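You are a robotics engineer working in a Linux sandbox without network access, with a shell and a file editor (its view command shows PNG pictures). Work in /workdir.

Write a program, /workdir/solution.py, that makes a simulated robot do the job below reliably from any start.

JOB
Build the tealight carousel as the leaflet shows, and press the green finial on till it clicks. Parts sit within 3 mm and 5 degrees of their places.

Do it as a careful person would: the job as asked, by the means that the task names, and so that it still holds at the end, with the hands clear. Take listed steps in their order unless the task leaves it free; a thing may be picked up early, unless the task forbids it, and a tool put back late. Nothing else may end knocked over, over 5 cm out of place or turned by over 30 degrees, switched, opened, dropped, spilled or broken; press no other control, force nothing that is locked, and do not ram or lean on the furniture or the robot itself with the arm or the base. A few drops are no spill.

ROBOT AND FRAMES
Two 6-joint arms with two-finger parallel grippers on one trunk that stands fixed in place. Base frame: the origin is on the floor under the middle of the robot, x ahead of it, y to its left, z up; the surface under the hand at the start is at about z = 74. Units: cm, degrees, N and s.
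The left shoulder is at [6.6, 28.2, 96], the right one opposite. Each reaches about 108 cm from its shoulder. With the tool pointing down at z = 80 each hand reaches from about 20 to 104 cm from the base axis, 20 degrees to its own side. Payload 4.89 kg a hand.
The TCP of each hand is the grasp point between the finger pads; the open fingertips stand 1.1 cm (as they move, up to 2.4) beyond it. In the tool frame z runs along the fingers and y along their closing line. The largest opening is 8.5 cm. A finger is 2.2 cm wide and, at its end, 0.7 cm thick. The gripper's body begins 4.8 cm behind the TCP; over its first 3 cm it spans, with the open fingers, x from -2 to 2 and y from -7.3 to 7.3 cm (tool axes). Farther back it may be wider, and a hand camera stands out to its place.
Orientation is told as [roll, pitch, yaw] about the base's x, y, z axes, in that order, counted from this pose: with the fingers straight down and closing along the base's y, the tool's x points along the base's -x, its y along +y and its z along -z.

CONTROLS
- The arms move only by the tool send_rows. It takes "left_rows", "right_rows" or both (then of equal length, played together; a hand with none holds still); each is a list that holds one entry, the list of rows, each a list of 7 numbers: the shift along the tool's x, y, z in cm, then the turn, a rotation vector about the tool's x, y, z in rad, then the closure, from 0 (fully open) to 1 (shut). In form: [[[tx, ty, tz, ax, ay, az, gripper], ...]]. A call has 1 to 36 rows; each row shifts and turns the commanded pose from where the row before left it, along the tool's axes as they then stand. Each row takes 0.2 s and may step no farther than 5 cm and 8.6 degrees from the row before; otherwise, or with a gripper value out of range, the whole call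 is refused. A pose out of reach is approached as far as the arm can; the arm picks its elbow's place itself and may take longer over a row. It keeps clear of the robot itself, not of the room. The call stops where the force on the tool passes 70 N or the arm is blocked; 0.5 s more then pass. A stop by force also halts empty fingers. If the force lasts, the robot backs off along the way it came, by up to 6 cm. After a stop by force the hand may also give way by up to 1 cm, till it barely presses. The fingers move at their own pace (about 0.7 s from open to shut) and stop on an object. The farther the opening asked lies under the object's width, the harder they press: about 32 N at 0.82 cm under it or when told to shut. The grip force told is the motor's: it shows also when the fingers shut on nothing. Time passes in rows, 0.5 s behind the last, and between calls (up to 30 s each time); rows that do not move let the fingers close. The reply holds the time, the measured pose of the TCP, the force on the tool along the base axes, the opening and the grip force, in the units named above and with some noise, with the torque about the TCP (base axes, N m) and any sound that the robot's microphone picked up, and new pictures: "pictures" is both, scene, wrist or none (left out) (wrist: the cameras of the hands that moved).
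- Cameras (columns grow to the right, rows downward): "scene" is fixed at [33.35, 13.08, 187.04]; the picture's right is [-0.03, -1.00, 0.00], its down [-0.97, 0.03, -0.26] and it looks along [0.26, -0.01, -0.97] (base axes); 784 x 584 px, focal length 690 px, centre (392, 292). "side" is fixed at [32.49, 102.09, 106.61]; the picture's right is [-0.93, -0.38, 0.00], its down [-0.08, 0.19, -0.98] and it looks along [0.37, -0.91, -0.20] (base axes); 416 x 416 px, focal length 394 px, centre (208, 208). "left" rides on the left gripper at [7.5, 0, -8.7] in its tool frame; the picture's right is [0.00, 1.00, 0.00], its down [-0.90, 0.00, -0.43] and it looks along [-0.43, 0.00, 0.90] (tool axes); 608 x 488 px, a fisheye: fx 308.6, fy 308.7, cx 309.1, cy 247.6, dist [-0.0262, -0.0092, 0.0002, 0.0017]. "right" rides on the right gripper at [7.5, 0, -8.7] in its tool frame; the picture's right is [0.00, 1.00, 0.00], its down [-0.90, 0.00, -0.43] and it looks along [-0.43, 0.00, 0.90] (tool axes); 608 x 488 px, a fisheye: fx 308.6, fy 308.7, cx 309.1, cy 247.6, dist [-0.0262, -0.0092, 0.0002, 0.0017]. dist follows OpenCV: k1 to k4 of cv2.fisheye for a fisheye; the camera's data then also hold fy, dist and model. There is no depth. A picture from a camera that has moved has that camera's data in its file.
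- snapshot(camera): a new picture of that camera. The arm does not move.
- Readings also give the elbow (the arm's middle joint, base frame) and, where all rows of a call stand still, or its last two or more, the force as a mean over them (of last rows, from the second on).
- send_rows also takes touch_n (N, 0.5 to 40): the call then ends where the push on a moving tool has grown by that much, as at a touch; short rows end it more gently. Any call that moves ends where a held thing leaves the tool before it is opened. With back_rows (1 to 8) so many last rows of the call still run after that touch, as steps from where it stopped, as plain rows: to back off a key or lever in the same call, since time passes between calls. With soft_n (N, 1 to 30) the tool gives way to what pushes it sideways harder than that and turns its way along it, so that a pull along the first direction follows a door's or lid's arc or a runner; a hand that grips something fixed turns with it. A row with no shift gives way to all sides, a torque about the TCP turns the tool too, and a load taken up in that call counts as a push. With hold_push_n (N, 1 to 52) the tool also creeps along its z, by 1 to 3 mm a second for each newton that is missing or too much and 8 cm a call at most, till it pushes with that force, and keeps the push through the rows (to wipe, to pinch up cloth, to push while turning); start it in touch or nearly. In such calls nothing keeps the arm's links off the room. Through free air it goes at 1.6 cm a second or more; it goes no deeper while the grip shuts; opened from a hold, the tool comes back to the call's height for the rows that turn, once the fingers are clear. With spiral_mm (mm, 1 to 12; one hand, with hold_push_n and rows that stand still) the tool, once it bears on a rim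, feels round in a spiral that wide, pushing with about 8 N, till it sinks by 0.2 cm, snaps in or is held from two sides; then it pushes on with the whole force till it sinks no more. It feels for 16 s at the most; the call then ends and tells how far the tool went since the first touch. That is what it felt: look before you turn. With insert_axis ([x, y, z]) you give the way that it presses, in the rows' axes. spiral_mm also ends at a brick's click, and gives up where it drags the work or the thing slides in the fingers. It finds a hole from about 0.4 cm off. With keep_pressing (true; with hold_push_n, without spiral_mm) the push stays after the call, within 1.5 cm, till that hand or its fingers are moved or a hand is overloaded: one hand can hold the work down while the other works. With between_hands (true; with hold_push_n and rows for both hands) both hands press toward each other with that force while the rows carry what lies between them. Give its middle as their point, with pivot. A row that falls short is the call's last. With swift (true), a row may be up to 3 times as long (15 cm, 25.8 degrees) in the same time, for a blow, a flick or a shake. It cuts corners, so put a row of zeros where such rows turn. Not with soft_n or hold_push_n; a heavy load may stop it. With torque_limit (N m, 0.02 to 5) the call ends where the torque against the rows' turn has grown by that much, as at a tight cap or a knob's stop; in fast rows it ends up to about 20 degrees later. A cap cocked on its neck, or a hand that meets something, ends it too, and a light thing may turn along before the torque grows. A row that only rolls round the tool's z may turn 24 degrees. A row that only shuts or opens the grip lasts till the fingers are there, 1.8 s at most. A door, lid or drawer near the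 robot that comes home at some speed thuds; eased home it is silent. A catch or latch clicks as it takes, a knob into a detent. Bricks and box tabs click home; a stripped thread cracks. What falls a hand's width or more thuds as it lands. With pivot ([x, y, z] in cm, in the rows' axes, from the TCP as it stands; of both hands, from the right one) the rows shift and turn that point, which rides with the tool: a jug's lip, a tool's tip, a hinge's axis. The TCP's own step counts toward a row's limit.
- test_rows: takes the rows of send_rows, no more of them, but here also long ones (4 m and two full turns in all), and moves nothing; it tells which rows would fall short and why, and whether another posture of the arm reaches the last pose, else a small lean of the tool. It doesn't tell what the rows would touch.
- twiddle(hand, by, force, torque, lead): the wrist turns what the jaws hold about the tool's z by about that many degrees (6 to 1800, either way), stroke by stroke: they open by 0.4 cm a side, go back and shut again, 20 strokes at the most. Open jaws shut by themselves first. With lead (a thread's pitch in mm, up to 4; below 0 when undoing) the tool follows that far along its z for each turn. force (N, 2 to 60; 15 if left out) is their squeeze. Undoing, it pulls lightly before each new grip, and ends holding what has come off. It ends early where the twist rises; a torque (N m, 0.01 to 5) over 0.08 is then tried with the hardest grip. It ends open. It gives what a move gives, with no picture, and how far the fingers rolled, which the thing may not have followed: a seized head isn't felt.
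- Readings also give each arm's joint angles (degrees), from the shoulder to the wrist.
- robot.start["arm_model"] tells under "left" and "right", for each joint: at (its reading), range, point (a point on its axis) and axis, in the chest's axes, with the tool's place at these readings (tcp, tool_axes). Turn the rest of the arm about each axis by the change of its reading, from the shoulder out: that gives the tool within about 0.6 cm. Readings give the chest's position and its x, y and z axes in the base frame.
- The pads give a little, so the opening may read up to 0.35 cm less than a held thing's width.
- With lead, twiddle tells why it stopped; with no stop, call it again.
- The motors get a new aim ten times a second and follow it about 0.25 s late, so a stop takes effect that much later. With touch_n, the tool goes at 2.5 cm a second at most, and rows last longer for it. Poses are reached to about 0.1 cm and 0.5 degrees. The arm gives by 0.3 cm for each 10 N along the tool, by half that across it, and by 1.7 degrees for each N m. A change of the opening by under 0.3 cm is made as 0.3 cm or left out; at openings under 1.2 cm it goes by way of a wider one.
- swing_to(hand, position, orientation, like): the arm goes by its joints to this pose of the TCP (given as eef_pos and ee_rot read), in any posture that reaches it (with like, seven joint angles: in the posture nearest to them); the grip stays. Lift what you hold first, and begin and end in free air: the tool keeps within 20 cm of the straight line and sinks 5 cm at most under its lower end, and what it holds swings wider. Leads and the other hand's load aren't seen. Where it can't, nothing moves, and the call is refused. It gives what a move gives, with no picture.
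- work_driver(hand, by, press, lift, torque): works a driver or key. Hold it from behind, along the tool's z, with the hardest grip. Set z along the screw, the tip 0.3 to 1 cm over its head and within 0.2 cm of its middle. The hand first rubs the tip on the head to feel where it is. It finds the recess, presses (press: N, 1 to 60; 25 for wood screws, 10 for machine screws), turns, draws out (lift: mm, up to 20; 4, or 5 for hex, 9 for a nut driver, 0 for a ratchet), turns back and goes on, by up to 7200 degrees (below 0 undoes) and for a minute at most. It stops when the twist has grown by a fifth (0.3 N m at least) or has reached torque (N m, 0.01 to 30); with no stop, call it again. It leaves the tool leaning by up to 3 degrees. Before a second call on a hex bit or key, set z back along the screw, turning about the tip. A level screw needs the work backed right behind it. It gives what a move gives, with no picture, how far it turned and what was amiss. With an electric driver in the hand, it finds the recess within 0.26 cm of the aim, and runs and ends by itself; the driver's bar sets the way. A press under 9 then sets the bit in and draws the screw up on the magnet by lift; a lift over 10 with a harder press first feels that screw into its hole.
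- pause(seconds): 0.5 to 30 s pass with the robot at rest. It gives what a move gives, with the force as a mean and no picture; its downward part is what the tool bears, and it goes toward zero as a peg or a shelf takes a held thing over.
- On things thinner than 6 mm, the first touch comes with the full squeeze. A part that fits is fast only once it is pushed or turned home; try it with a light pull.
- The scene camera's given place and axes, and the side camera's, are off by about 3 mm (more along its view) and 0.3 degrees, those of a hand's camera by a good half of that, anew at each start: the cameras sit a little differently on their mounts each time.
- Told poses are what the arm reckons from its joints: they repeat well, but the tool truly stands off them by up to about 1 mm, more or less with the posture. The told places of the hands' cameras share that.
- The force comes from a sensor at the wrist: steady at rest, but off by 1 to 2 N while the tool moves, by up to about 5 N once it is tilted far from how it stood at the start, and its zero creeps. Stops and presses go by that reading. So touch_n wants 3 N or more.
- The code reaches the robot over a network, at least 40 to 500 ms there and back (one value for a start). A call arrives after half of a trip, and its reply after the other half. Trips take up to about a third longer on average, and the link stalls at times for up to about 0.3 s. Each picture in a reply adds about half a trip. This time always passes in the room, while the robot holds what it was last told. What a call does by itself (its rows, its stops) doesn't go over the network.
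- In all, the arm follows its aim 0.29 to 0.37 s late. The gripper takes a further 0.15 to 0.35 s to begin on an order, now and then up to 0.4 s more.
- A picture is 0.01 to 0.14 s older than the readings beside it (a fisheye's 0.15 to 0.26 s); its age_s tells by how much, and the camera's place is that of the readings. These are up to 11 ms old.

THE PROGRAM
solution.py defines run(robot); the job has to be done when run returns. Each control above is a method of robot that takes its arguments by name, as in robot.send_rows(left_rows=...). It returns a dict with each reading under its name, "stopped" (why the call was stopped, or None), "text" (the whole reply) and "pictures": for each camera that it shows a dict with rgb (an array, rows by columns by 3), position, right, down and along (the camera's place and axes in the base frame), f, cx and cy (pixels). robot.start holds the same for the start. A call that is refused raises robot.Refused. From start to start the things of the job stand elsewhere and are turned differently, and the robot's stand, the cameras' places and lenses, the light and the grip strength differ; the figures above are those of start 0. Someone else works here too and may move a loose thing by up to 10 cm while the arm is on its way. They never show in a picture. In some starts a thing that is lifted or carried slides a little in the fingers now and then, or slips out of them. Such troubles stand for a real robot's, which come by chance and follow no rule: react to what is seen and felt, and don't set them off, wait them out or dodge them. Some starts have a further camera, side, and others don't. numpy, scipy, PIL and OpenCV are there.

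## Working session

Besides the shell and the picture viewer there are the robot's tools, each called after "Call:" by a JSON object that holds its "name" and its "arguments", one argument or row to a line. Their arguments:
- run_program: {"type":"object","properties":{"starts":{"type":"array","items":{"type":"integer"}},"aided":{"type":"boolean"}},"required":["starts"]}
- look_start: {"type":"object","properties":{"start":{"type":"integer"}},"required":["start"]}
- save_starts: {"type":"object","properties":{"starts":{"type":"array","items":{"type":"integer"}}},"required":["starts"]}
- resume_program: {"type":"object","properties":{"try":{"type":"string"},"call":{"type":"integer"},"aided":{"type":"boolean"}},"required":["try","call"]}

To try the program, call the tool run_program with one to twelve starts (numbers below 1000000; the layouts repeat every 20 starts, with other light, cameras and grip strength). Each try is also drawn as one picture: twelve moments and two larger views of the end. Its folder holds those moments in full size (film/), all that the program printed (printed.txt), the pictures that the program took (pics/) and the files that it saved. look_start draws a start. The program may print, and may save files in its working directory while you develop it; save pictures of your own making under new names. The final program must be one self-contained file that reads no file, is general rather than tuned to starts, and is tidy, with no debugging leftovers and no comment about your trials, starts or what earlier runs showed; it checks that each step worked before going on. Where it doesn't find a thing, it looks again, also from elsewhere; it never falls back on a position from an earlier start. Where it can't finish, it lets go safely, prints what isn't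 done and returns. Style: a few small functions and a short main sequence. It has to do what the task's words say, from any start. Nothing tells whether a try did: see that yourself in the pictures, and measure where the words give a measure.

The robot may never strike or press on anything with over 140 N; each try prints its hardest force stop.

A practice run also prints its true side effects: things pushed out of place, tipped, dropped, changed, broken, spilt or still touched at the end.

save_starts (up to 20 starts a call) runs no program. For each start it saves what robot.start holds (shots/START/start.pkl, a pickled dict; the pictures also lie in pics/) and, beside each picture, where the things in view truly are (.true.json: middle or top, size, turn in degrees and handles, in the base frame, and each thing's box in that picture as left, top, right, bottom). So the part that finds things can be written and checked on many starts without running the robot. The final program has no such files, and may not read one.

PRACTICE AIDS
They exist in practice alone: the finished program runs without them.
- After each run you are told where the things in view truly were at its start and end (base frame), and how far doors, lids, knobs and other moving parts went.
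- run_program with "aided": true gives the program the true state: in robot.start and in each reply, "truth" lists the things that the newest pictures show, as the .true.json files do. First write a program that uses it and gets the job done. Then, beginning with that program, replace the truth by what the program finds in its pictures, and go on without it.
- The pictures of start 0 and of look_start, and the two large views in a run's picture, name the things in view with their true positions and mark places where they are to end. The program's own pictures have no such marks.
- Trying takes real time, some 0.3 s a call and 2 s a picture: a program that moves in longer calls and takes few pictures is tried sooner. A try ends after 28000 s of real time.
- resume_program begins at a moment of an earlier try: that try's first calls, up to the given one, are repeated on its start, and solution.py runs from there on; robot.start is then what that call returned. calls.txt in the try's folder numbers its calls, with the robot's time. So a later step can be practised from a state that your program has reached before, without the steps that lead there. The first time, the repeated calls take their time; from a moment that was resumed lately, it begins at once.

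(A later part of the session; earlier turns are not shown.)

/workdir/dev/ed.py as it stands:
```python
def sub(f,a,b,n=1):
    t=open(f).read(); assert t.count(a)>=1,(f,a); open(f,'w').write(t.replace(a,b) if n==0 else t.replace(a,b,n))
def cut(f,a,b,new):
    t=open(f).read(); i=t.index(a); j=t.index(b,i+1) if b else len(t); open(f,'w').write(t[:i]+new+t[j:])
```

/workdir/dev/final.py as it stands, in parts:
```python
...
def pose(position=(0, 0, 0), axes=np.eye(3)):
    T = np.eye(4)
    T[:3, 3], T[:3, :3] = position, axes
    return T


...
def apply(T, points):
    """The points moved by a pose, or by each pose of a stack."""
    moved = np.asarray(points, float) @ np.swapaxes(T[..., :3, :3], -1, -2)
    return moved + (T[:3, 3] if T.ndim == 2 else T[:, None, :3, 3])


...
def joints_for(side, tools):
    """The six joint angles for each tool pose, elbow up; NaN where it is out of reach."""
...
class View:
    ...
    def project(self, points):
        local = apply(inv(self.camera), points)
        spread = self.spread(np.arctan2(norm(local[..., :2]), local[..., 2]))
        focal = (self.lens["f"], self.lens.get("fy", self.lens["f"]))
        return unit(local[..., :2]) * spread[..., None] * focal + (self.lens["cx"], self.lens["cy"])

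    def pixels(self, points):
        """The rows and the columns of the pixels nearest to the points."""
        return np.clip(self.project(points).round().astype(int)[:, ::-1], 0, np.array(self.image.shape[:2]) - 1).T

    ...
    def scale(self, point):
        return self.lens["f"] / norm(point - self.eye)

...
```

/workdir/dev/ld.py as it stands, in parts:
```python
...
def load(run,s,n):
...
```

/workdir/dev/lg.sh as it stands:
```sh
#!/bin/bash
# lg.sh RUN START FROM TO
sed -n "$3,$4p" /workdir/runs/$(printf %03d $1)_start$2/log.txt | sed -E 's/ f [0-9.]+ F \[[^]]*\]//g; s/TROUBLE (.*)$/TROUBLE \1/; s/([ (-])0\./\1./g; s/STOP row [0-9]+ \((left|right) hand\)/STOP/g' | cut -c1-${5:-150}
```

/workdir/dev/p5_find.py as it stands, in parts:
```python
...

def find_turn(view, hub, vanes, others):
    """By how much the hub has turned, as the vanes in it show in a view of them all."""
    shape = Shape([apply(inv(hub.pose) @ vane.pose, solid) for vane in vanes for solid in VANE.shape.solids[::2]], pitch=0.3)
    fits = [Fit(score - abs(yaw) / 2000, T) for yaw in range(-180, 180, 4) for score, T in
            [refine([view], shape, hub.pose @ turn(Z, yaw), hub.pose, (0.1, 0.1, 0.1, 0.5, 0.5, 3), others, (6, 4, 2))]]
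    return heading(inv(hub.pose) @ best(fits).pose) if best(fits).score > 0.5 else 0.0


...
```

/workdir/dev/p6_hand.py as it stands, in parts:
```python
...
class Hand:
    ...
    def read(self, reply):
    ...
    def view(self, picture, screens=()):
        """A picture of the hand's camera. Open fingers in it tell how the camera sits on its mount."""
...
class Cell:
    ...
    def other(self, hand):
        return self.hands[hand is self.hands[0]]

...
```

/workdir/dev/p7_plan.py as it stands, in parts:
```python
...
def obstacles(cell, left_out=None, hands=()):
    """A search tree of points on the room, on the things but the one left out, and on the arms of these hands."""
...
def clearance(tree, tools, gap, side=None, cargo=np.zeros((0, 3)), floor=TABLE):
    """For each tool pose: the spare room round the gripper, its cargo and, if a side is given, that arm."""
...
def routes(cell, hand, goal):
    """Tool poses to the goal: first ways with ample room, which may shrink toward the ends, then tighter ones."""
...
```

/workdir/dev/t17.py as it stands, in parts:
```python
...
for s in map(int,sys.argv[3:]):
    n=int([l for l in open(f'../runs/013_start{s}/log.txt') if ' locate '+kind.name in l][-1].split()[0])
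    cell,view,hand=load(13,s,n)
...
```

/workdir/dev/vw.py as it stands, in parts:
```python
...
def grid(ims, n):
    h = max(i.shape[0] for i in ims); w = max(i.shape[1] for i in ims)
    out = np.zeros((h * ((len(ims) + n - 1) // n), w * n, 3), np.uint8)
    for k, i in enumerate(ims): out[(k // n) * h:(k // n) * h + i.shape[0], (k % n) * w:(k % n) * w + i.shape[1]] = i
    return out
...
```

Call:
{"name": "run_program", "arguments": {
  "starts": [2,13,14,16,17,19]
}}

```text
start 2: the program ran to its end; ended at 1262 s after 617 calls; force stops 0; side effects: none; picture: runs/014_start2/film.png
truly, at the start (base frame, cm): carousel base middle [49.5, 5.5, 76.0], turned -8.0 degrees; tealight middle [66.5, 30.5, 75.1], turned -3.0 degrees; tealight middle [72.1, 40.5, 75.1], turned 14.0 degrees; tealight middle [56.0, 28.4, 75.1], turned 145.0 degrees; tealight middle [68.5, 7.3, 75.1], turned -13.0 degrees; green mast middle [66.0, 22.8, 80.3], turned 108.0 degrees; brass spindle middle [78.5, 0.3, 77.5], turned -114.0 degrees; red hub middle [91.3, -15.1, 75.3], turned 136.0 degrees; wooden vane middle [86.7, -25.1, 75.1], turned -19.0 degrees; wooden vane middle [53.8, -20.1, 75.1], turned -35.0 degrees; wooden vane middle [80.7, 12.0, 75.1], turned 94.0 degrees; wooden vane middle [72.6, -18.7, 76.5], turned 4.0 degrees; wooden vane middle [90.8, -2.1, 75.1], turned -52.0 degrees; wooden vane middle [55.6, -34.7, 75.1], turned -61.0 degrees; green finial middle [34.9, -0.5, 74.9], turned -177.0 degrees; mast holder middle [66.9, 20.2, 75.3], turned -72.0 degrees
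truly, at the end (base frame, cm): carousel base middle [49.5, 5.5, 76.0], turned -8.0 degrees; tealight middle [53.4, 0.3, 76.9], turned -41.0 degrees; tealight middle [44.3, 1.4, 76.9], turned -24.0 degrees; tealight middle [45.4, 10.8, 76.9], turned 125.0 degrees; tealight middle [54.7, 9.4, 76.9], turned -20.0 degrees; green mast middle [49.5, 5.5, 81.5], turned 81.0 degrees; brass spindle middle [49.5, 5.5, 89.0], turned -122.0 degrees; red hub middle [49.5, 5.5, 90.0], turned 82.0 degrees; wooden vane middle [43.5, 3.1, 91.0], turned -158.0 degrees; wooden vane middle [54.6, 1.5, 91.0], turned -38.0 degrees; wooden vane middle [44.5, 9.5, 91.0], turned 142.0 degrees; wooden vane middle [55.5, 7.8, 91.0], turned 22.0 degrees; wooden vane middle [48.6, -0.9, 91.0], turned -98.0 degrees; wooden vane middle [50.4, 11.8, 91.0], turned 82.0 degrees; green finial middle [49.5, 5.5, 93.1], turned -60.0 degrees; pink tablet middle [36.9, -57.0, 79.0], turned -90.0 degrees
layout 2 uns/014_start2
Trouble: forced drop hub.
Trouble: forced drop vane.
The carousel is built, and the finial has clicked on.

start 13: the program ran to its end; ended at 1149 s after 577 calls; force stops 0; side effects: none; picture: runs/014_start13/film.png
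truly, at the start (base frame, cm): carousel base middle [65.0, 11.2, 76.0], turned -91.0 degrees; tealight middle [64.3, 48.6, 75.1], turned -71.0 degrees; tealight middle [56.1, 35.5, 75.1], turned -155.0 degrees; tealight middle [80.3, -2.0, 75.1], turned -123.0 degrees; tealight middle [36.6, 25.0, 75.1], turned -7.0 degrees; green mast middle [71.7, 31.7, 80.3], turned 93.0 degrees; brass spindle middle [62.3, 28.3, 77.5], turned 64.0 degrees; red hub middle [42.9, 17.3, 75.3], turned -21.0 degrees; wooden vane middle [53.7, -14.8, 75.1], turned -123.0 degrees; wooden vane middle [50.1, 1.1, 75.1], turned 77.0 degrees; wooden vane middle [74.3, -14.1, 75.1], turned 82.0 degrees; wooden vane middle [43.0, -25.4, 75.1], turned -139.0 degrees; wooden vane middle [70.5, -34.2, 75.1], turned -114.0 degrees; wooden vane middle [40.0, -7.1, 75.1], turned 157.0 degrees; green finial middle [69.5, -10.0, 74.9], turned 149.0 degrees; vane holder middle [62.2, -19.5, 75.4], turned -90.0 degrees
truly, at the end (base frame, cm): carousel base middle [65.0, 11.2, 76.0], turned -91.0 degrees; tealight middle [69.7, 15.8, 76.9], turned -101.0 degrees; tealight middle [69.5, 6.5, 76.9], turned 176.0 degrees; tealight middle [60.3, 6.6, 76.9], turned -125.0 degrees; tealight middle [60.4, 15.9, 76.9], turned -35.0 degrees; green mast middle [65.0, 11.2, 81.5], turned 72.0 degrees; brass spindle middle [65.0, 11.2, 89.0], turned 48.0 degrees; red hub middle [65.0, 11.2, 90.0], turned -30.0 degrees; wooden vane middle [65.0, 4.7, 91.0], turned -90.0 degrees; wooden vane middle [70.6, 8.0, 91.0], turned -30.0 degrees; wooden vane middle [70.6, 14.4, 91.0], turned 30.0 degrees; wooden vane middle [65.0, 17.6, 91.0], turned 90.0 degrees; wooden vane middle [59.4, 14.4, 91.0], turned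 150.0 degrees; wooden vane middle [59.5, 8.0, 91.0], turned -150.0 degrees; green finial middle [65.0, 11.2, 93.1], turned -92.0 degrees; pink tablet middle [31.9, -57.0, 79.0], turned -90.0 degrees
layout 13 ns/014_start13
no drop ('tealight', 0, 'tilt', (170, 9))
Trouble: the right hand has no free way.
The carousel is built, and the finial has clicked on.

start 14: the program ran to its end; ended at 1858 s after 954 calls; force stops 0; side effects: none; picture: runs/014_start14/film.png
truly, at the start (base frame, cm): carousel base middle [67.9, 13.5, 76.0], turned -90.0 degrees; tealight middle [63.5, 39.8, 75.1], turned -70.0 degrees; tealight middle [67.0, 32.0, 75.1], turned -156.0 degrees; tealight middle [50.5, 16.7, 75.1], turned -20.0 degrees; tealight middle [60.6, 48.0, 75.1], turned 57.0 degrees; green mast middle [74.1, 37.7, 80.3], turned 88.0 degrees; brass spindle middle [62.0, 26.3, 77.5], turned -149.0 degrees; red hub middle [59.1, -7.1, 75.3], turned -70.0 degrees; wooden vane middle [88.3, 5.3, 75.1], turned -135.0 degrees; wooden vane middle [50.1, 7.6, 75.1], turned -179.0 degrees; wooden vane middle [81.9, -5.4, 75.1], turned -57.0 degrees; wooden vane middle [44.0, -9.4, 75.1], turned -120.0 degrees; wooden vane middle [49.6, -5.3, 75.1], turned 87.0 degrees; wooden vane middle [84.5, -28.9, 75.1], turned -133.0 degrees; green finial middle [55.6, -34.6, 74.9], turned 49.0 degrees; vane holder middle [67.2, -14.5, 75.4], turned -90.0 degrees
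truly, at the end (base frame, cm): carousel base middle [67.9, 13.5, 76.0], turned -90.0 degrees; tealight middle [72.5, 18.2, 76.9], turned -84.0 degrees; tealight middle [63.3, 18.2, 76.9], turned -173.0 degrees; tealight middle [72.6, 8.8, 76.9], turned -21.0 degrees; tealight middle [63.2, 8.8, 76.9], turned 11.0 degrees; green mast middle [67.9, 13.5, 81.6], turned 68.0 degrees; brass spindle middle [66.6, 16.0, 76.7], turned 114.0 degrees; red hub middle [59.1, -7.1, 75.3], turned -70.0 degrees; wooden vane middle [88.3, 5.3, 75.1], turned -135.0 degrees; wooden vane middle [50.1, 7.6, 75.1], turned -179.0 degrees; wooden vane middle [81.9, -5.4, 75.1], turned -57.0 degrees; wooden vane middle [44.0, -9.4, 75.1], turned -120.0 degrees; wooden vane middle [49.6, -5.3, 75.1], turned 87.0 degrees; wooden vane middle [84.5, -28.9, 75.1], turned -133.0 degrees; green finial middle [55.6, -34.6, 74.9], turned 49.0 degrees; pink tablet middle [36.9, -52.0, 79.0], turned -90.0 degrees
layout 14 ns/014_start14
Trouble: forced drop spindle.
Trouble: no loose spindle is in sight.
Trouble: no loose spindle is in sight.
Trouble: no loose spindle is in sight.
Trouble: no loose spindle is in sight.
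Trouble: no loose spindle is in sight.
Trouble: no loose spindle is in sight.
Trouble: no loose spindle is in sight.
Trouble: no loose spindle is in sight.
Trouble: the right hand has no free way.
Not done: 1 x spindle, 1 x hub, 6 x vane, 1 x finial, the finial's click

start 16: the program crashed; ended at 1951 s after 858 calls; force stops 0; side effects: none; picture: runs/014_start16/film.png
truly, at the start (base frame, cm): carousel base middle [72.9, 3.5, 76.0], turned -90.0 degrees; tealight middle [63.2, 37.1, 75.1], turned 42.0 degrees; tealight middle [56.3, 19.7, 75.1], turned -161.0 degrees; tealight middle [71.6, 38.6, 75.1], turned -27.0 degrees; tealight middle [68.9, 18.8, 75.1], turned 150.0 degrees; green mast middle [77.9, 29.3, 80.3], turned 87.0 degrees; brass spindle middle [85.1, 18.5, 77.5], turned -148.0 degrees; red hub middle [52.2, -18.8, 75.3], turned 65.0 degrees; wooden vane middle [54.4, -0.2, 75.1], turned -42.0 degrees; wooden vane middle [79.8, -13.2, 75.1], turned 31.0 degrees; wooden vane middle [57.9, -32.5, 75.1], turned -8.0 degrees; wooden vane middle [88.1, -11.4, 75.1], turned 65.0 degrees; wooden vane middle [58.2, -10.4, 75.1], turned -12.0 degrees; wooden vane middle [87.5, -35.4, 75.1], turned 95.0 degrees; green finial middle [87.5, -0.9, 74.9], turned 52.0 degrees; vane holder middle [72.2, -24.5, 75.4], turned -90.0 degrees
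truly, at the end (base frame, cm): carousel base middle [72.9, 3.5, 76.0], turned -90.0 degrees; tealight middle [77.6, -1.2, 76.9], turned 8.0 degrees; tealight middle [77.5, 8.2, 76.9], turned -160.0 degrees; tealight middle [52.6, 20.0, 75.2], turned 110.0 degrees; tealight middle [68.2, 8.2, 76.9], turned 130.0 degrees; green mast middle [77.9, 29.3, 80.3], turned 87.0 degrees; brass spindle middle [85.1, 18.5, 77.5], turned -148.0 degrees; red hub middle [52.2, -18.8, 75.3], turned 65.0 degrees; wooden vane middle [54.4, -0.2, 75.1], turned -42.0 degrees; wooden vane middle [79.8, -13.2, 75.1], turned 31.0 degrees; wooden vane middle [57.9, -32.5, 75.1], turned -8.0 degrees; wooden vane middle [88.1, -11.4, 75.1], turned 65.0 degrees; wooden vane middle [58.2, -10.4, 75.1], turned -12.0 degrees; wooden vane middle [87.5, -35.4, 75.1], turned 95.0 degrees; green finial middle [87.5, -0.9, 74.9], turned 52.0 degrees; mast holder middle [77.8, 26.6, 75.3], turned -93.0 degrees
layout 16 ns/014_start16
Trouble: forced drop tealight.
Trouble: no good grip on the tealight.
Trouble: no good grip on the tealight.
Trouble: no good grip on the tealight.
Trouble: the tealight is not where it was.
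Trouble: no good grip on the tealight.
Trouble: no good grip on the tealight.
Traceback (most recent call last):
  File "/workdir/dev/drop.py", line 32, in run
    RUN(robot)
    ~~~^^^^^^^
  File "/workdir/dev/p8_job.py", line 418, in run
    persist(cell, build, 10)
    ~~~~~~~^^^^^^^^^^^^^^^^^
  File "/workdir/dev/p8_job.py", line 407, in persist
    return work(cell)
  File "/workdir/dev/p8_job.py", line 389, in build
    install(cell, kind)
    ~~~~~~~^^^^^^^^^^^^
  File "/workdir/dev/p8_job.py", line 312, in install
    part = seek(cell, kind)
  File "/workdir/dev/p8_job.py", line 109, in seek
    for part in sightings(cell, kind):
                ~~~~~~~~~^^^^^^^^^^^^
  File "/workdir/dev/p8_job.py", line 103, in sightings
    for part in search(look_at(cell, spot, 16), kind, 1, cell.things):
                ~~~~~~^^^^^^^^^^^^^^^^^^^^^^^^^^^^^^^^^^^^^^^^^^^^^^^
  File "/workdir/dev/p5_find.py", line 147, in search
    fit = identify([view], kind, resting_poses(kind, seed), 1.5, known) if rough.score > 0.2 else rough
                                                                           ^^^^^
UnboundLocalError: cannot access local variable 'rough' where it is not associated with a value

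start 17: the program ran to its end; ended at 1173 s after 584 calls; force stops 0; side effects: none; picture: runs/014_start17/film.png
truly, at the start (base frame, cm): carousel base middle [62.7, 10.7, 76.0], turned -89.0 degrees; tealight middle [72.7, 39.3, 75.1], turned 110.0 degrees; tealight middle [53.5, 27.9, 75.1], turned -138.0 degrees; tealight middle [39.0, 18.7, 75.1], turned 171.0 degrees; tealight middle [63.3, 44.8, 75.1], turned -126.0 degrees; green mast middle [61.3, 32.3, 80.3], turned 87.0 degrees; brass spindle middle [48.9, 22.5, 77.5], turned 18.0 degrees; red hub middle [43.6, 6.8, 75.3], turned -61.0 degrees; wooden vane middle [43.7, -28.0, 75.1], turned -142.0 degrees; wooden vane middle [45.6, -16.3, 75.1], turned 152.0 degrees; wooden vane middle [78.2, -30.8, 75.1], turned -51.0 degrees; wooden vane middle [67.1, -41.7, 75.1], turned 170.0 degrees; wooden vane middle [74.3, -17.5, 75.1], turned -114.0 degrees; wooden vane middle [56.2, -14.1, 75.1], turned 78.0 degrees; green finial middle [45.7, -4.3, 74.9], turned -178.0 degrees; vane holder middle [62.2, -19.5, 75.4], turned -90.0 degrees
truly, at the end (base frame, cm): carousel base middle [62.7, 10.7, 76.0], turned -89.0 degrees; tealight middle [58.0, 15.4, 76.9], turned 81.0 degrees; tealight middle [67.3, 15.5, 76.9], turned -153.0 degrees; tealight middle [67.5, 6.1, 76.9], turned 172.0 degrees; tealight middle [58.2, 6.0, 76.9], turned -142.0 degrees; green mast middle [62.7, 10.7, 81.5], turned 72.0 degrees; brass spindle middle [62.7, 10.7, 89.0], turned 4.0 degrees; red hub middle [62.7, 10.8, 90.0], turned -60.0 degrees; wooden vane middle [65.9, 5.2, 91.0], turned -60.0 degrees; wooden vane middle [59.5, 5.2, 91.0], turned -120.0 degrees; wooden vane middle [59.5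, 16.3, 91.0], turned 120.0 degrees; wooden vane middle [56.3, 10.8, 91.0], turned 180.0 degrees; wooden vane middle [66.0, 16.3, 91.0], turned 60.0 degrees; wooden vane middle [69.2, 10.7, 91.0], turned 0.0 degrees; green finial middle [62.7, 10.7, 93.1], turned 121.0 degrees; pink tablet middle [31.9, -57.0, 79.0], turned -90.0 degrees
layout 17 ns/014_start17
no drop ('tealight', 0, 'tilt', (90, 6))
The carousel is built, and the finial has clicked on.

start 19: the program ran to its end; ended at 1171 s after 578 calls; force stops 0; side effects: none; picture: runs/014_start19/film.png
truly, at the start (base frame, cm): carousel base middle [62.9, 8.5, 76.0], turned -90.0 degrees; tealight middle [60.9, 30.9, 75.1], turned -18.0 degrees; tealight middle [58.1, 23.1, 75.1], turned -152.0 degrees; tealight middle [45.9, 16.2, 75.1], turned -26.0 degrees; tealight middle [52.6, 35.1, 75.1], turned -132.0 degrees; green mast middle [70.0, 29.2, 80.3], turned 86.0 degrees; brass spindle middle [47.5, 22.9, 77.5], turned 165.0 degrees; red hub middle [75.7, -39.3, 75.3], turned -174.0 degrees; wooden vane middle [44.3, 6.6, 75.1], turned 75.0 degrees; wooden vane middle [36.6, -14.2, 75.1], turned -44.0 degrees; wooden vane middle [51.3, -9.3, 75.1], turned -15.0 degrees; wooden vane middle [81.2, -1.3, 75.1], turned -34.0 degrees; wooden vane middle [81.2, -25.5, 75.1], turned -55.0 degrees; wooden vane middle [49.0, -22.4, 75.1], turned 111.0 degrees; green finial middle [48.2, -5.2, 74.9], turned 165.0 degrees; vane holder middle [62.2, -19.5, 75.4], turned -90.0 degrees
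truly, at the end (base frame, cm): carousel base middle [62.9, 8.5, 76.0], turned -90.0 degrees; tealight middle [58.2, 3.8, 76.9], turned -50.0 degrees; tealight middle [58.2, 13.2, 76.9], turned -166.0 degrees; tealight middle [67.6, 13.2, 76.9], turned -26.0 degrees; tealight middle [67.5, 3.9, 76.9], turned 168.0 degrees; green mast middle [62.9, 8.5, 81.5], turned 11.0 degrees; brass spindle middle [62.9, 8.5, 89.0], turned 146.0 degrees; red hub middle [62.9, 8.5, 90.0], turned -119.0 degrees; wooden vane middle [59.7, 2.9, 91.0], turned -119.0 degrees; wooden vane middle [59.6, 14.0, 91.0], turned 121.0 degrees; wooden vane middle [69.3, 8.5, 91.0], turned 1.0 degrees; wooden vane middle [66.2, 2.9, 91.0], turned -59.0 degrees; wooden vane middle [56.5, 8.4, 91.0], turned -179.0 degrees; wooden vane middle [66.1, 14.1, 91.0], turned 61.0 degrees; green finial middle [62.9, 8.5, 93.1], turned -75.0 degrees; pink tablet middle [31.9, -57.0, 79.0], turned -90.0 degrees
layout 19 ns/014_start19
Trouble: forced drop mast.
no drop ('hub', 0, 'tilt', (175, 10))
The carousel is built, and the finial has clicked on.
```

```bash
cd /workdir/dev; n=$(grep -n DROP ../runs/014_start16/log.txt | head -1 | cut -d: -f1); ./lg.sh 14 16 $n $((n+34)) 110 | grep -v "measure base"; echo; n=$(grep -n DROP ../runs/014_start14/log.txt | head -1 | cut -d: -f1); ./lg.sh 14 14 $n $((n+30)) 110 | grep -v "measure base\|measure teal"
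```

```text
45 DROP ('tealight', 3, 'at', (-4, 3, 8, 10))
46 TROUBLE left t=243.2 gap 5.8 at [69.  6. 84.] right t=199.7 gap 8.53 at [ 33. -58. 106.] forced drop tealig
48 measure tealight .76 (77.53 -1.19 75.86) yaw -29.1 tilt 1.7 d [ .01 -.03  .02]
49 measure tealight .68 (77.50 8.14 75.79) yaw -1.0 tilt 1.4 d [ .03 -.15  .01]
50 install tealight 3 t=248.5
51 locate tealight .05 (69.68 1.40 75.90) yaw 118.9 tilt 90.1
52 tumbled tealight .77 (69.27 1.99 76.37) yaw 143.7 tilt 8.2
53 pick 1.7 left w 3.8 final True tilt 2 in-part 10 at [69.  2. 76.]
54 measure tealight .77 (69.19 2.03 76.27) yaw 137.5 tilt 7.8 d [-.07  .02 -.1 ]
55 taken left t=270.2 gap 3.74 err .07 -.06 .01 | -.1 .0 .1
58 side base .82 (72.91 3.49 73.96) yaw 90.0 tilt .1 d [ .03  .01 -.11]
59 held tealight .66 d -.01 .00 -.17 | .6 -1.0 .1
60 in left t=303.4 gap 3.74 STOP: touch a  .01 .01 .57 | -.1 -.2 -.2
63 side base .91 (72.90 3.47 73.98) yaw 90.0 tilt .0 d [ .02 -.01 -.07]
64 held tealight .64 d -.20 -.02 .13 | .1 6.1 -.0
65 in left t=337.0 gap 3.74 STOP: touch   -.04 .00 .41 | -.2 .2 -.2
68 side base .82 (72.93 3.51 73.98) yaw 90.0 tilt .0 d [ .05  .01 -.09]
69 held tealight .67 d .21 .02 -.10 | .2 -5.9 .0
70 in left t=372.3 gap 3.74 STOP: touch a  .02 .00 .54 | -.2 -.2 -.1
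73 side base .83 (72.89 3.49 73.95) yaw 90.1 tilt .1 d [ .   -.02 -.1 ]
74 held tealight .66 d -.12 -.05 .01 | -.3 4.9 -.0
75 in left t=405.4 gap 3.74 STOP: touch a  .01 -.01 .52 | .2 .2 -.1
78 side base .80 (72.90 3.47 74.02) yaw 90.0 tilt .1 d [ .03 -.02 -.04]
79 held tealight .60 d .05 .05 .13 | .3 -5.2 .0

69 DROP ('spindle', 0, 'at', (-3, 1, 17, 10))
70 TROUBLE left t=337.4 gap 3.75 at [65. 15. 92.] right t=296.6 gap 8.52 at [ 33. -58. 106.] forced drop spind
75 measure mast .75 (68.05 13.31 75.79) yaw -30.2 tilt 1.2 d [0.01 .   .  ]
76 install spindle 0 t=342.9
77 moved [('spindle', array([64.8, 14.5, 91.1]))]
78 survey {}
79 locate spindle -.79 (58.82 17.44 74.90) yaw -38.7 tilt 90.0
80 tumbled spindle -.33 (59.29 8.80 74.28) yaw -22.1 tilt 66.7
81 moved []
82 survey {'spi': 0}
83 moved []
84 survey {'spi': 0}
85 TROUBLE left t=510.4 gap 8.52 at [ 33.  58. 106.] right t=532.4 gap 8.52 at [ 38. -36.  89.] no loose spind
86 moved []
87 survey {'spi': 0}
92 measure mast .83 (68.01 13.25 75.78) yaw -29.0 tilt 1.2 d [-.01 -.03 -.01]
93 install spindle 0 t=544.4
94 moved []
95 survey {'spi': 0}
96 moved []
97 survey {'spi': 0}
98 moved []
99 survey {'spi': 0}
```

```bash
cd /workdir/dev; ./lg.sh 14 16 80 400 100 | grep -v "measure base\|side base\|survey\|moved" | grep -n "TROUBLE\|down\|locate\|tumbled\|handover" | cut -d: -f2- | sed 's/ t=.*\] / /' | head -20; python - <<'E'
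from ld import *
from vw import grid
def cr(run,s,n,p,r,k=None):
    cell,v,h=load(run,s,n); c=v.project(np.array(p,float)); half=r*v.scale(np.array(p,float)); k=200/half
    return cv2.warpAffine(v.lens['rgb'],np.c_[k*np.eye(2),200-k*c],(400,400),flags=cv2.INTER_CUBIC)[...,::-1]
ims=[cv2.imread(f'../runs/014_start16/ov/{n:03d}.png') for n in (52,59)]
ims=[i[:,k:k+400] for i in ims for k in (0,400)]
ims+=[cr(14,14,n,(67,15,76),r) for n,r in ((75,9),(78,12),(79,9),(80,9))]
cv2.imwrite('/workdir/v/ov.png',grid(ims,4))
E
```

```text
91 TROUBLE left no good
92 down left t=529.3 gap 3.71 STOP: touch  
98 locate tealight .87 (52.70 20.00 73.91) yaw -5.0 tilt .7
137 TROUBLE left no goo
138 down left t=843.9 gap 3.71 STOP: touch  
144 locate tealight .85 (52.70 20.04 73.93) yaw 3.5 tilt 1.0
183 TROUBLE left no go
184 down right t=1161.2 gap 3.74 STOP: touch 
190 locate tealight .85 (56.55 20.00 73.87) yaw 3.1 tilt .4
193 TROUBLE left the t
199 locate tealight .41 (55.61 19.83 75.90) yaw 11.7 tilt 90.0
200 tumbled tealight .41 (55.92 19.96 75.88) yaw -164.5 tilt 114.8
203 locate tealight .91 (56.57 19.88 73.96) yaw 2.5 tilt .4
242 TROUBLE left no go
243 down left t=1500.3 gap 3.74 STOP: touch  
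249 locate tealight .86 (56.59 19.90 74.07) yaw -.1 tilt .7
288 TROUBLE left no go
289 down left t=1821.0 gap 3.71 STOP: touch  
295 locate tealight .18 (52.24 20.35 75.90) yaw 38.8 tilt 90.0
296 tumbled tealight .24 (52.06 20.39 76.41) yaw 152.5 tilt 142.0
```

View /workdir/v/ov.png

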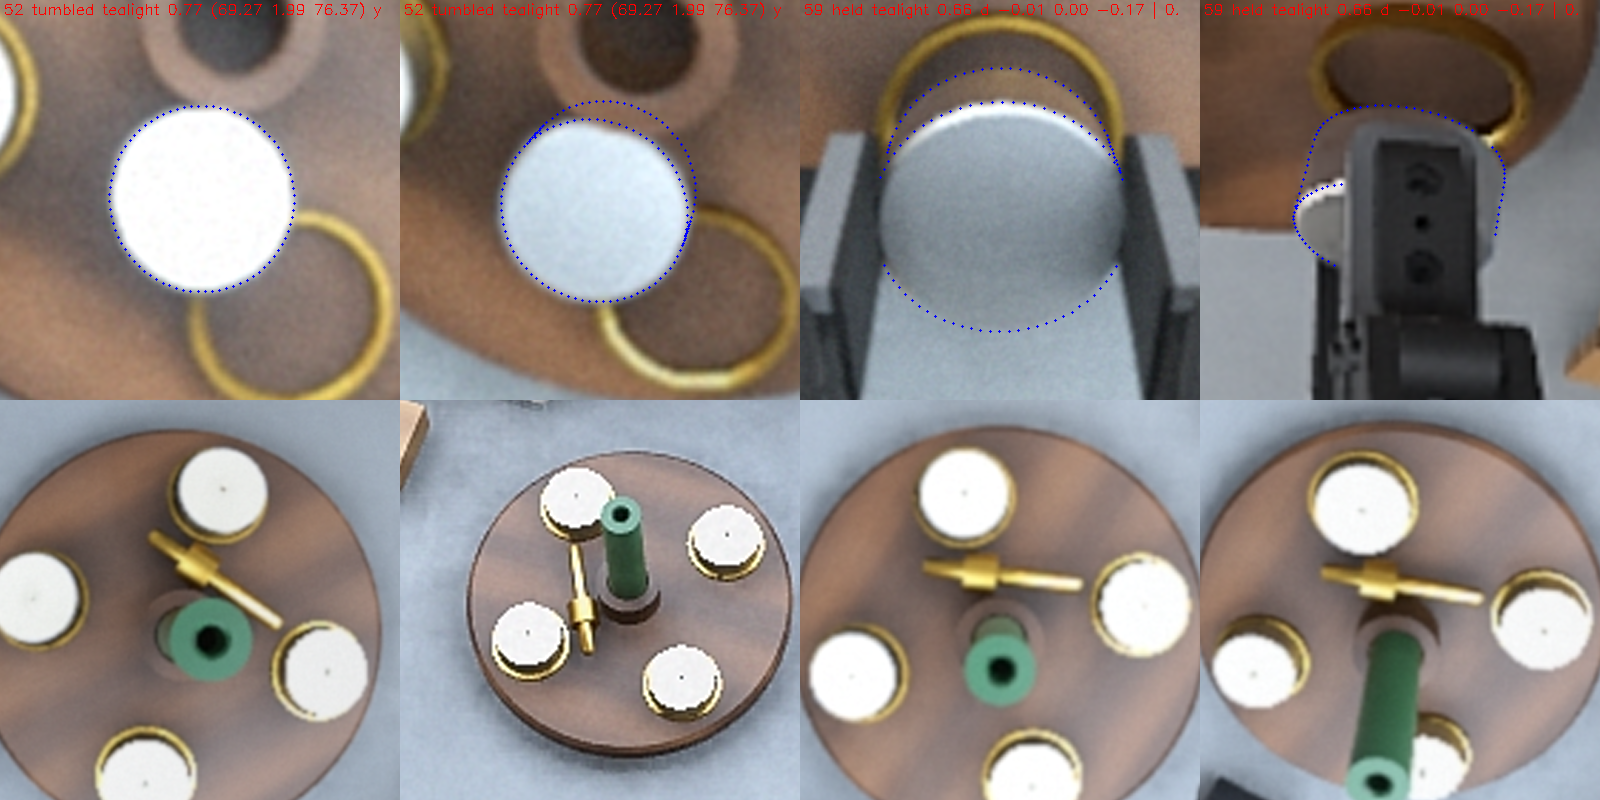

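```bash
cd /workdir/dev; grep -n "survey" ../runs/014_start16/log.txt | head -5 | cut -c1-40 | tr '\n' ' '; grep -n "tealight.*tilt \(8[0-9]\|9[0-9]\)\." ../runs/0*/log.txt | grep "tealight 0\.[6-9]" | cut -c1-120 | head -5; python - <<'E'
from ld import *
from vw import grid
def cr(run,s,n,p,r):
    cell,v,h=load(run,s,n); c=v.project(np.array(p,float)); half=r*v.scale(np.array(p,float)); k=130/half
    im=cv2.warpAffine(v.lens['rgb'],np.c_[k*np.eye(2),130-k*c],(260,260),flags=cv2.INTER_CUBIC)[...,::-1].copy(); cv2.putText(im,f'{s}#{n}',(3,14),0,.5,(0,0,255)); return im
ims=[cr(14,16,n,p,4) for n,p in ((98,(52.7,20,75)),(100,(52.7,20,75)),(193-1,(56.5,20,75)),(199,(56.5,20,75)),(200,(56.5,20,75)),(202,(56.5,20,75)),(295,(52.6,20,75)),(296,(52.6,20,75)),(298,(52.6,20,75)))]
import re
for s in (6,13,15,17,18,19,11,14,16):
    L=open(f'../runs/013_start{s}/log.txt').read().split('\n'); i=[i for i,l in enumerate(L) if ' pick ' in l][0]; l=L[i+1]
    ims.append(cr(13,s,i+2,np.array([float(x) for x in l.split('(')[1].split(')')[0].split()])+Z,4))
cv2.imwrite('/workdir/v/ov.png',grid(ims,6))
E
```

```text
2:2 survey {} 202:202 survey {} 298:298 survey {} 302:302 survey {} ../runs/012_start11/log.txt:343:343 locate tealight 0.61 (33.04 -45.96 75.90) yaw 78.8 tilt 88.5
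```

View /workdir/v/ov.png

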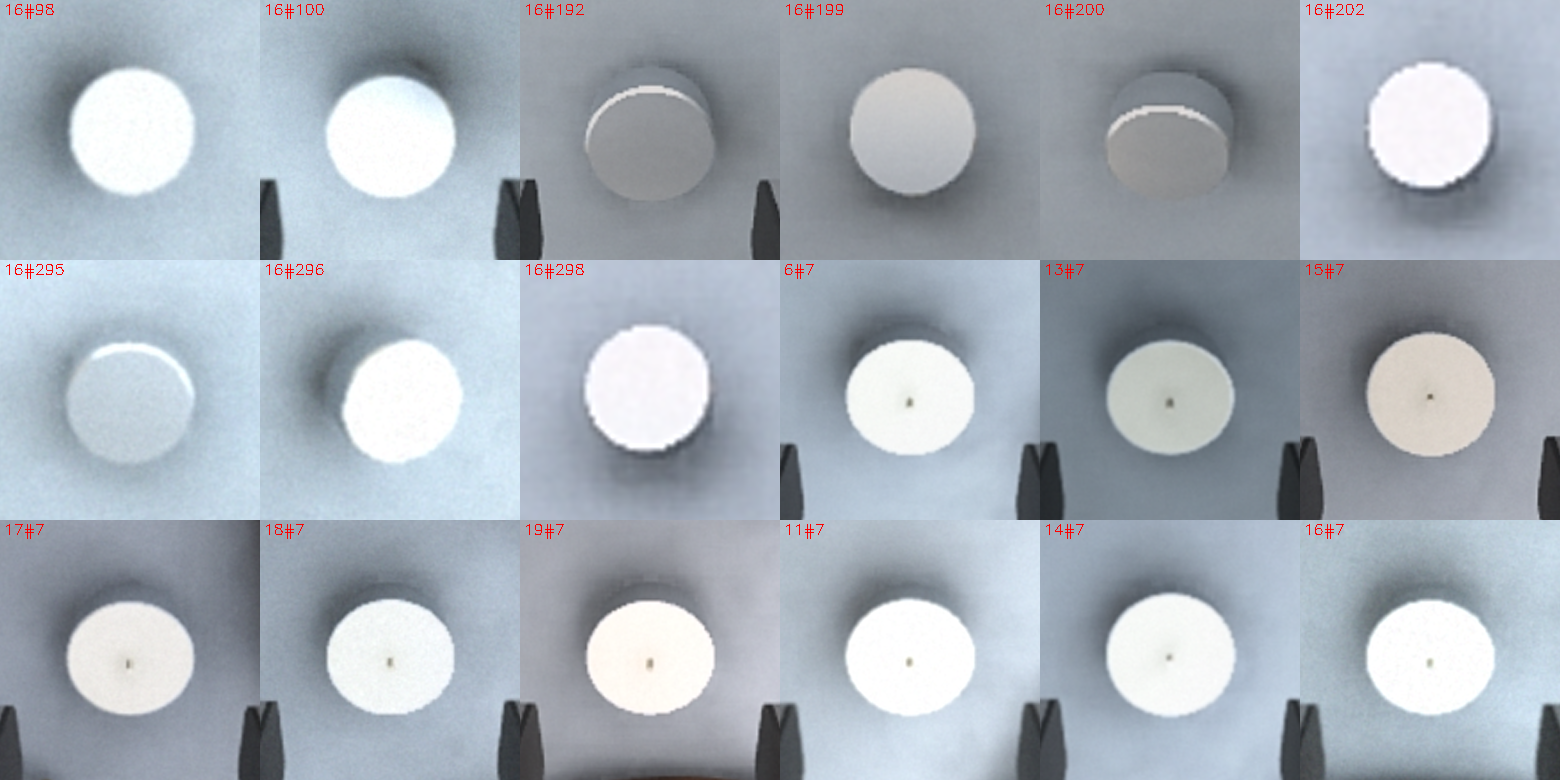

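```bash
cd /workdir/dev; python - <<'E'
from ed import *
sub('p5_find.py','def find_turn(view','''def wick_contrast(view, T):
    """How much darker than the top round it the darkest spot is where a tealight in this pose has its wick."""
    grey = view.image.sum(2)
    darkness = 1 - grey / cv2.morphologyEx(grey, cv2.MORPH_CLOSE, np.ones((9, 9), np.uint8)).clip(1)
    span = np.arange(-0.4, 0.41, 0.04)
    return darkness[tuple(view.pixels(apply(T, box(span, span, [1.9]))))].max()


def find_turn(view''')
E
cat > t18.py <<'E'
from ld import *
import re,glob,collections
R=collections.defaultdict(list)
for f in sorted(glob.glob('../runs/01[0234]_start*/log.txt')):
    run,s=map(int,re.findall(r'\d+',f)); L=open(f).read().split('\n'); flipped=False
    for i,l in enumerate(L):
        if 'DROP' in l and run==14 and s==16: flipped=True
        w=l.split()
        if len(w)>4 and w[2]=='tealight' and (w[1]=='locate' and float(w[3])>.7 or w[1]=='measure' and ' pick ' in L[i-1] and float(w[3])>.5):
            cell,v,h=load(run,s,i+1); p=[float(x) for x in l.split('(')[1].split(')')[0].split()]
            R[w[1],flipped].append((round(float(wick_contrast(v,pose(p))),3),f'{run}_{s}#{i+1}'))
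for k,v in R.items(): v.sort(); print(k,len(v),v[:8],v[len(v)//2],v[-2:])
E
python t18.py; grep -B4 "TROUBLE" ../runs/014_start13/log.txt | cut -c1-230
```

```text
('locate', False) 130 [(0.003, '12_12#5'), (0.005, '14_14#5'), (0.006, '12_12#41'), (0.006, '13_14#29'), (0.006, '13_6#25'), (0.007, '10_2#5'), (0.007, '10_6#17'), (0.007, '13_6#5')] (0.033, '10_5#38') [(0.254, '12_6#77'), (0.35, '12_11#35')]
('measure', False) 130 [(0.132, '12_12#43'), (0.162, '13_18#13'), (0.183, '13_18#19'), (0.195, '12_11#49'), (0.196, '12_6#87'), (0.209, '10_3#59'), (0.22, '10_6#57'), (0.223, '10_9#7')] (0.358, '10_10#7') [(0.523, '10_6#7'), (0.55, '13_15#19')]
('measure', True) 5 [(0.013, '14_16#100'), (0.018, '14_16#146'), (0.021, '14_16#54'), (0.026, '14_16#251'), (0.027, '14_16#205')] (0.021, '14_16#54') [(0.026, '14_16#251'), (0.027, '14_16#205')]
('locate', True) 5 [(0.01, '14_16#190'), (0.012, '14_16#144'), (0.014, '14_16#249'), (0.017, '14_16#203'), (0.023, '14_16#98')] (0.014, '14_16#249') [(0.017, '14_16#203'), (0.023, '14_16#98')]
22 measure base 0.94 (64.96 11.17 74.00) yaw -0.7 tilt 0.1 d [-0.02  0.01 -0.01]
23 measure base 0.87 (64.94 11.17 73.97) yaw -0.8 tilt 0.1 d [-0.02  0.01 -0.02]
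24 side base 0.85 (64.95 11.22 74.14) yaw -0.8 tilt 0.1 d [0.01 0.04 0.16]
25 held tealight 0.81 d 0.00 0.01 0.16 | 0.2 -0.1 0.0
26 TROUBLE left t=91.0 gap 3.73 f 6.7 F [0.1, 0.3, 0.5] at [60. 16. 81.] right t=111.7 gap 8.51 f 0.2 F [0.2, 2.0, -1.5] at [52. 16. 82.] the right hand has no free way  
```

```bash
cd /workdir/dev; cat > t12.py <<'E'
from ld import *
cell,view,hand=load(14,13,24)
print(hand.name,hand.tool.round(2),hand.joints,joints_for(hand.side,hand.home))
tree=obstacles(cell,None,[cell.other(hand)])
print('ends',clearance(tree,np.array([hand.tool,hand.home]),8.5,hand.side))
hand.opening=8.53
print([ (len(t)) for t in routes(cell,hand,hand.home)])
E
python t12.py; grep -n "" ../runs/014_start13/calls.txt | awk '$2>100 && $2<125' | awk '{print $2,$4}' | tr '\n' ';' | cut -c1-600
```

```text
right [[ 0.5   0.    0.87 52.29]
 [-0.   -1.    0.   15.91]
 [ 0.87 -0.   -0.5  82.32]
 [ 0.    0.    0.    1.  ]] [  54.1   54.2   94.7  194.5  134.4 -145.4] [[-55.82 -29.13 123.41  94.28  90.   -55.82]]
ends [2.33 3.  ]
[53]
104.7 send_rows;110.6 send_rows;111.7 send_rows;116.8 test_rows;118.2 snapshot;124.0 test_rows;
```

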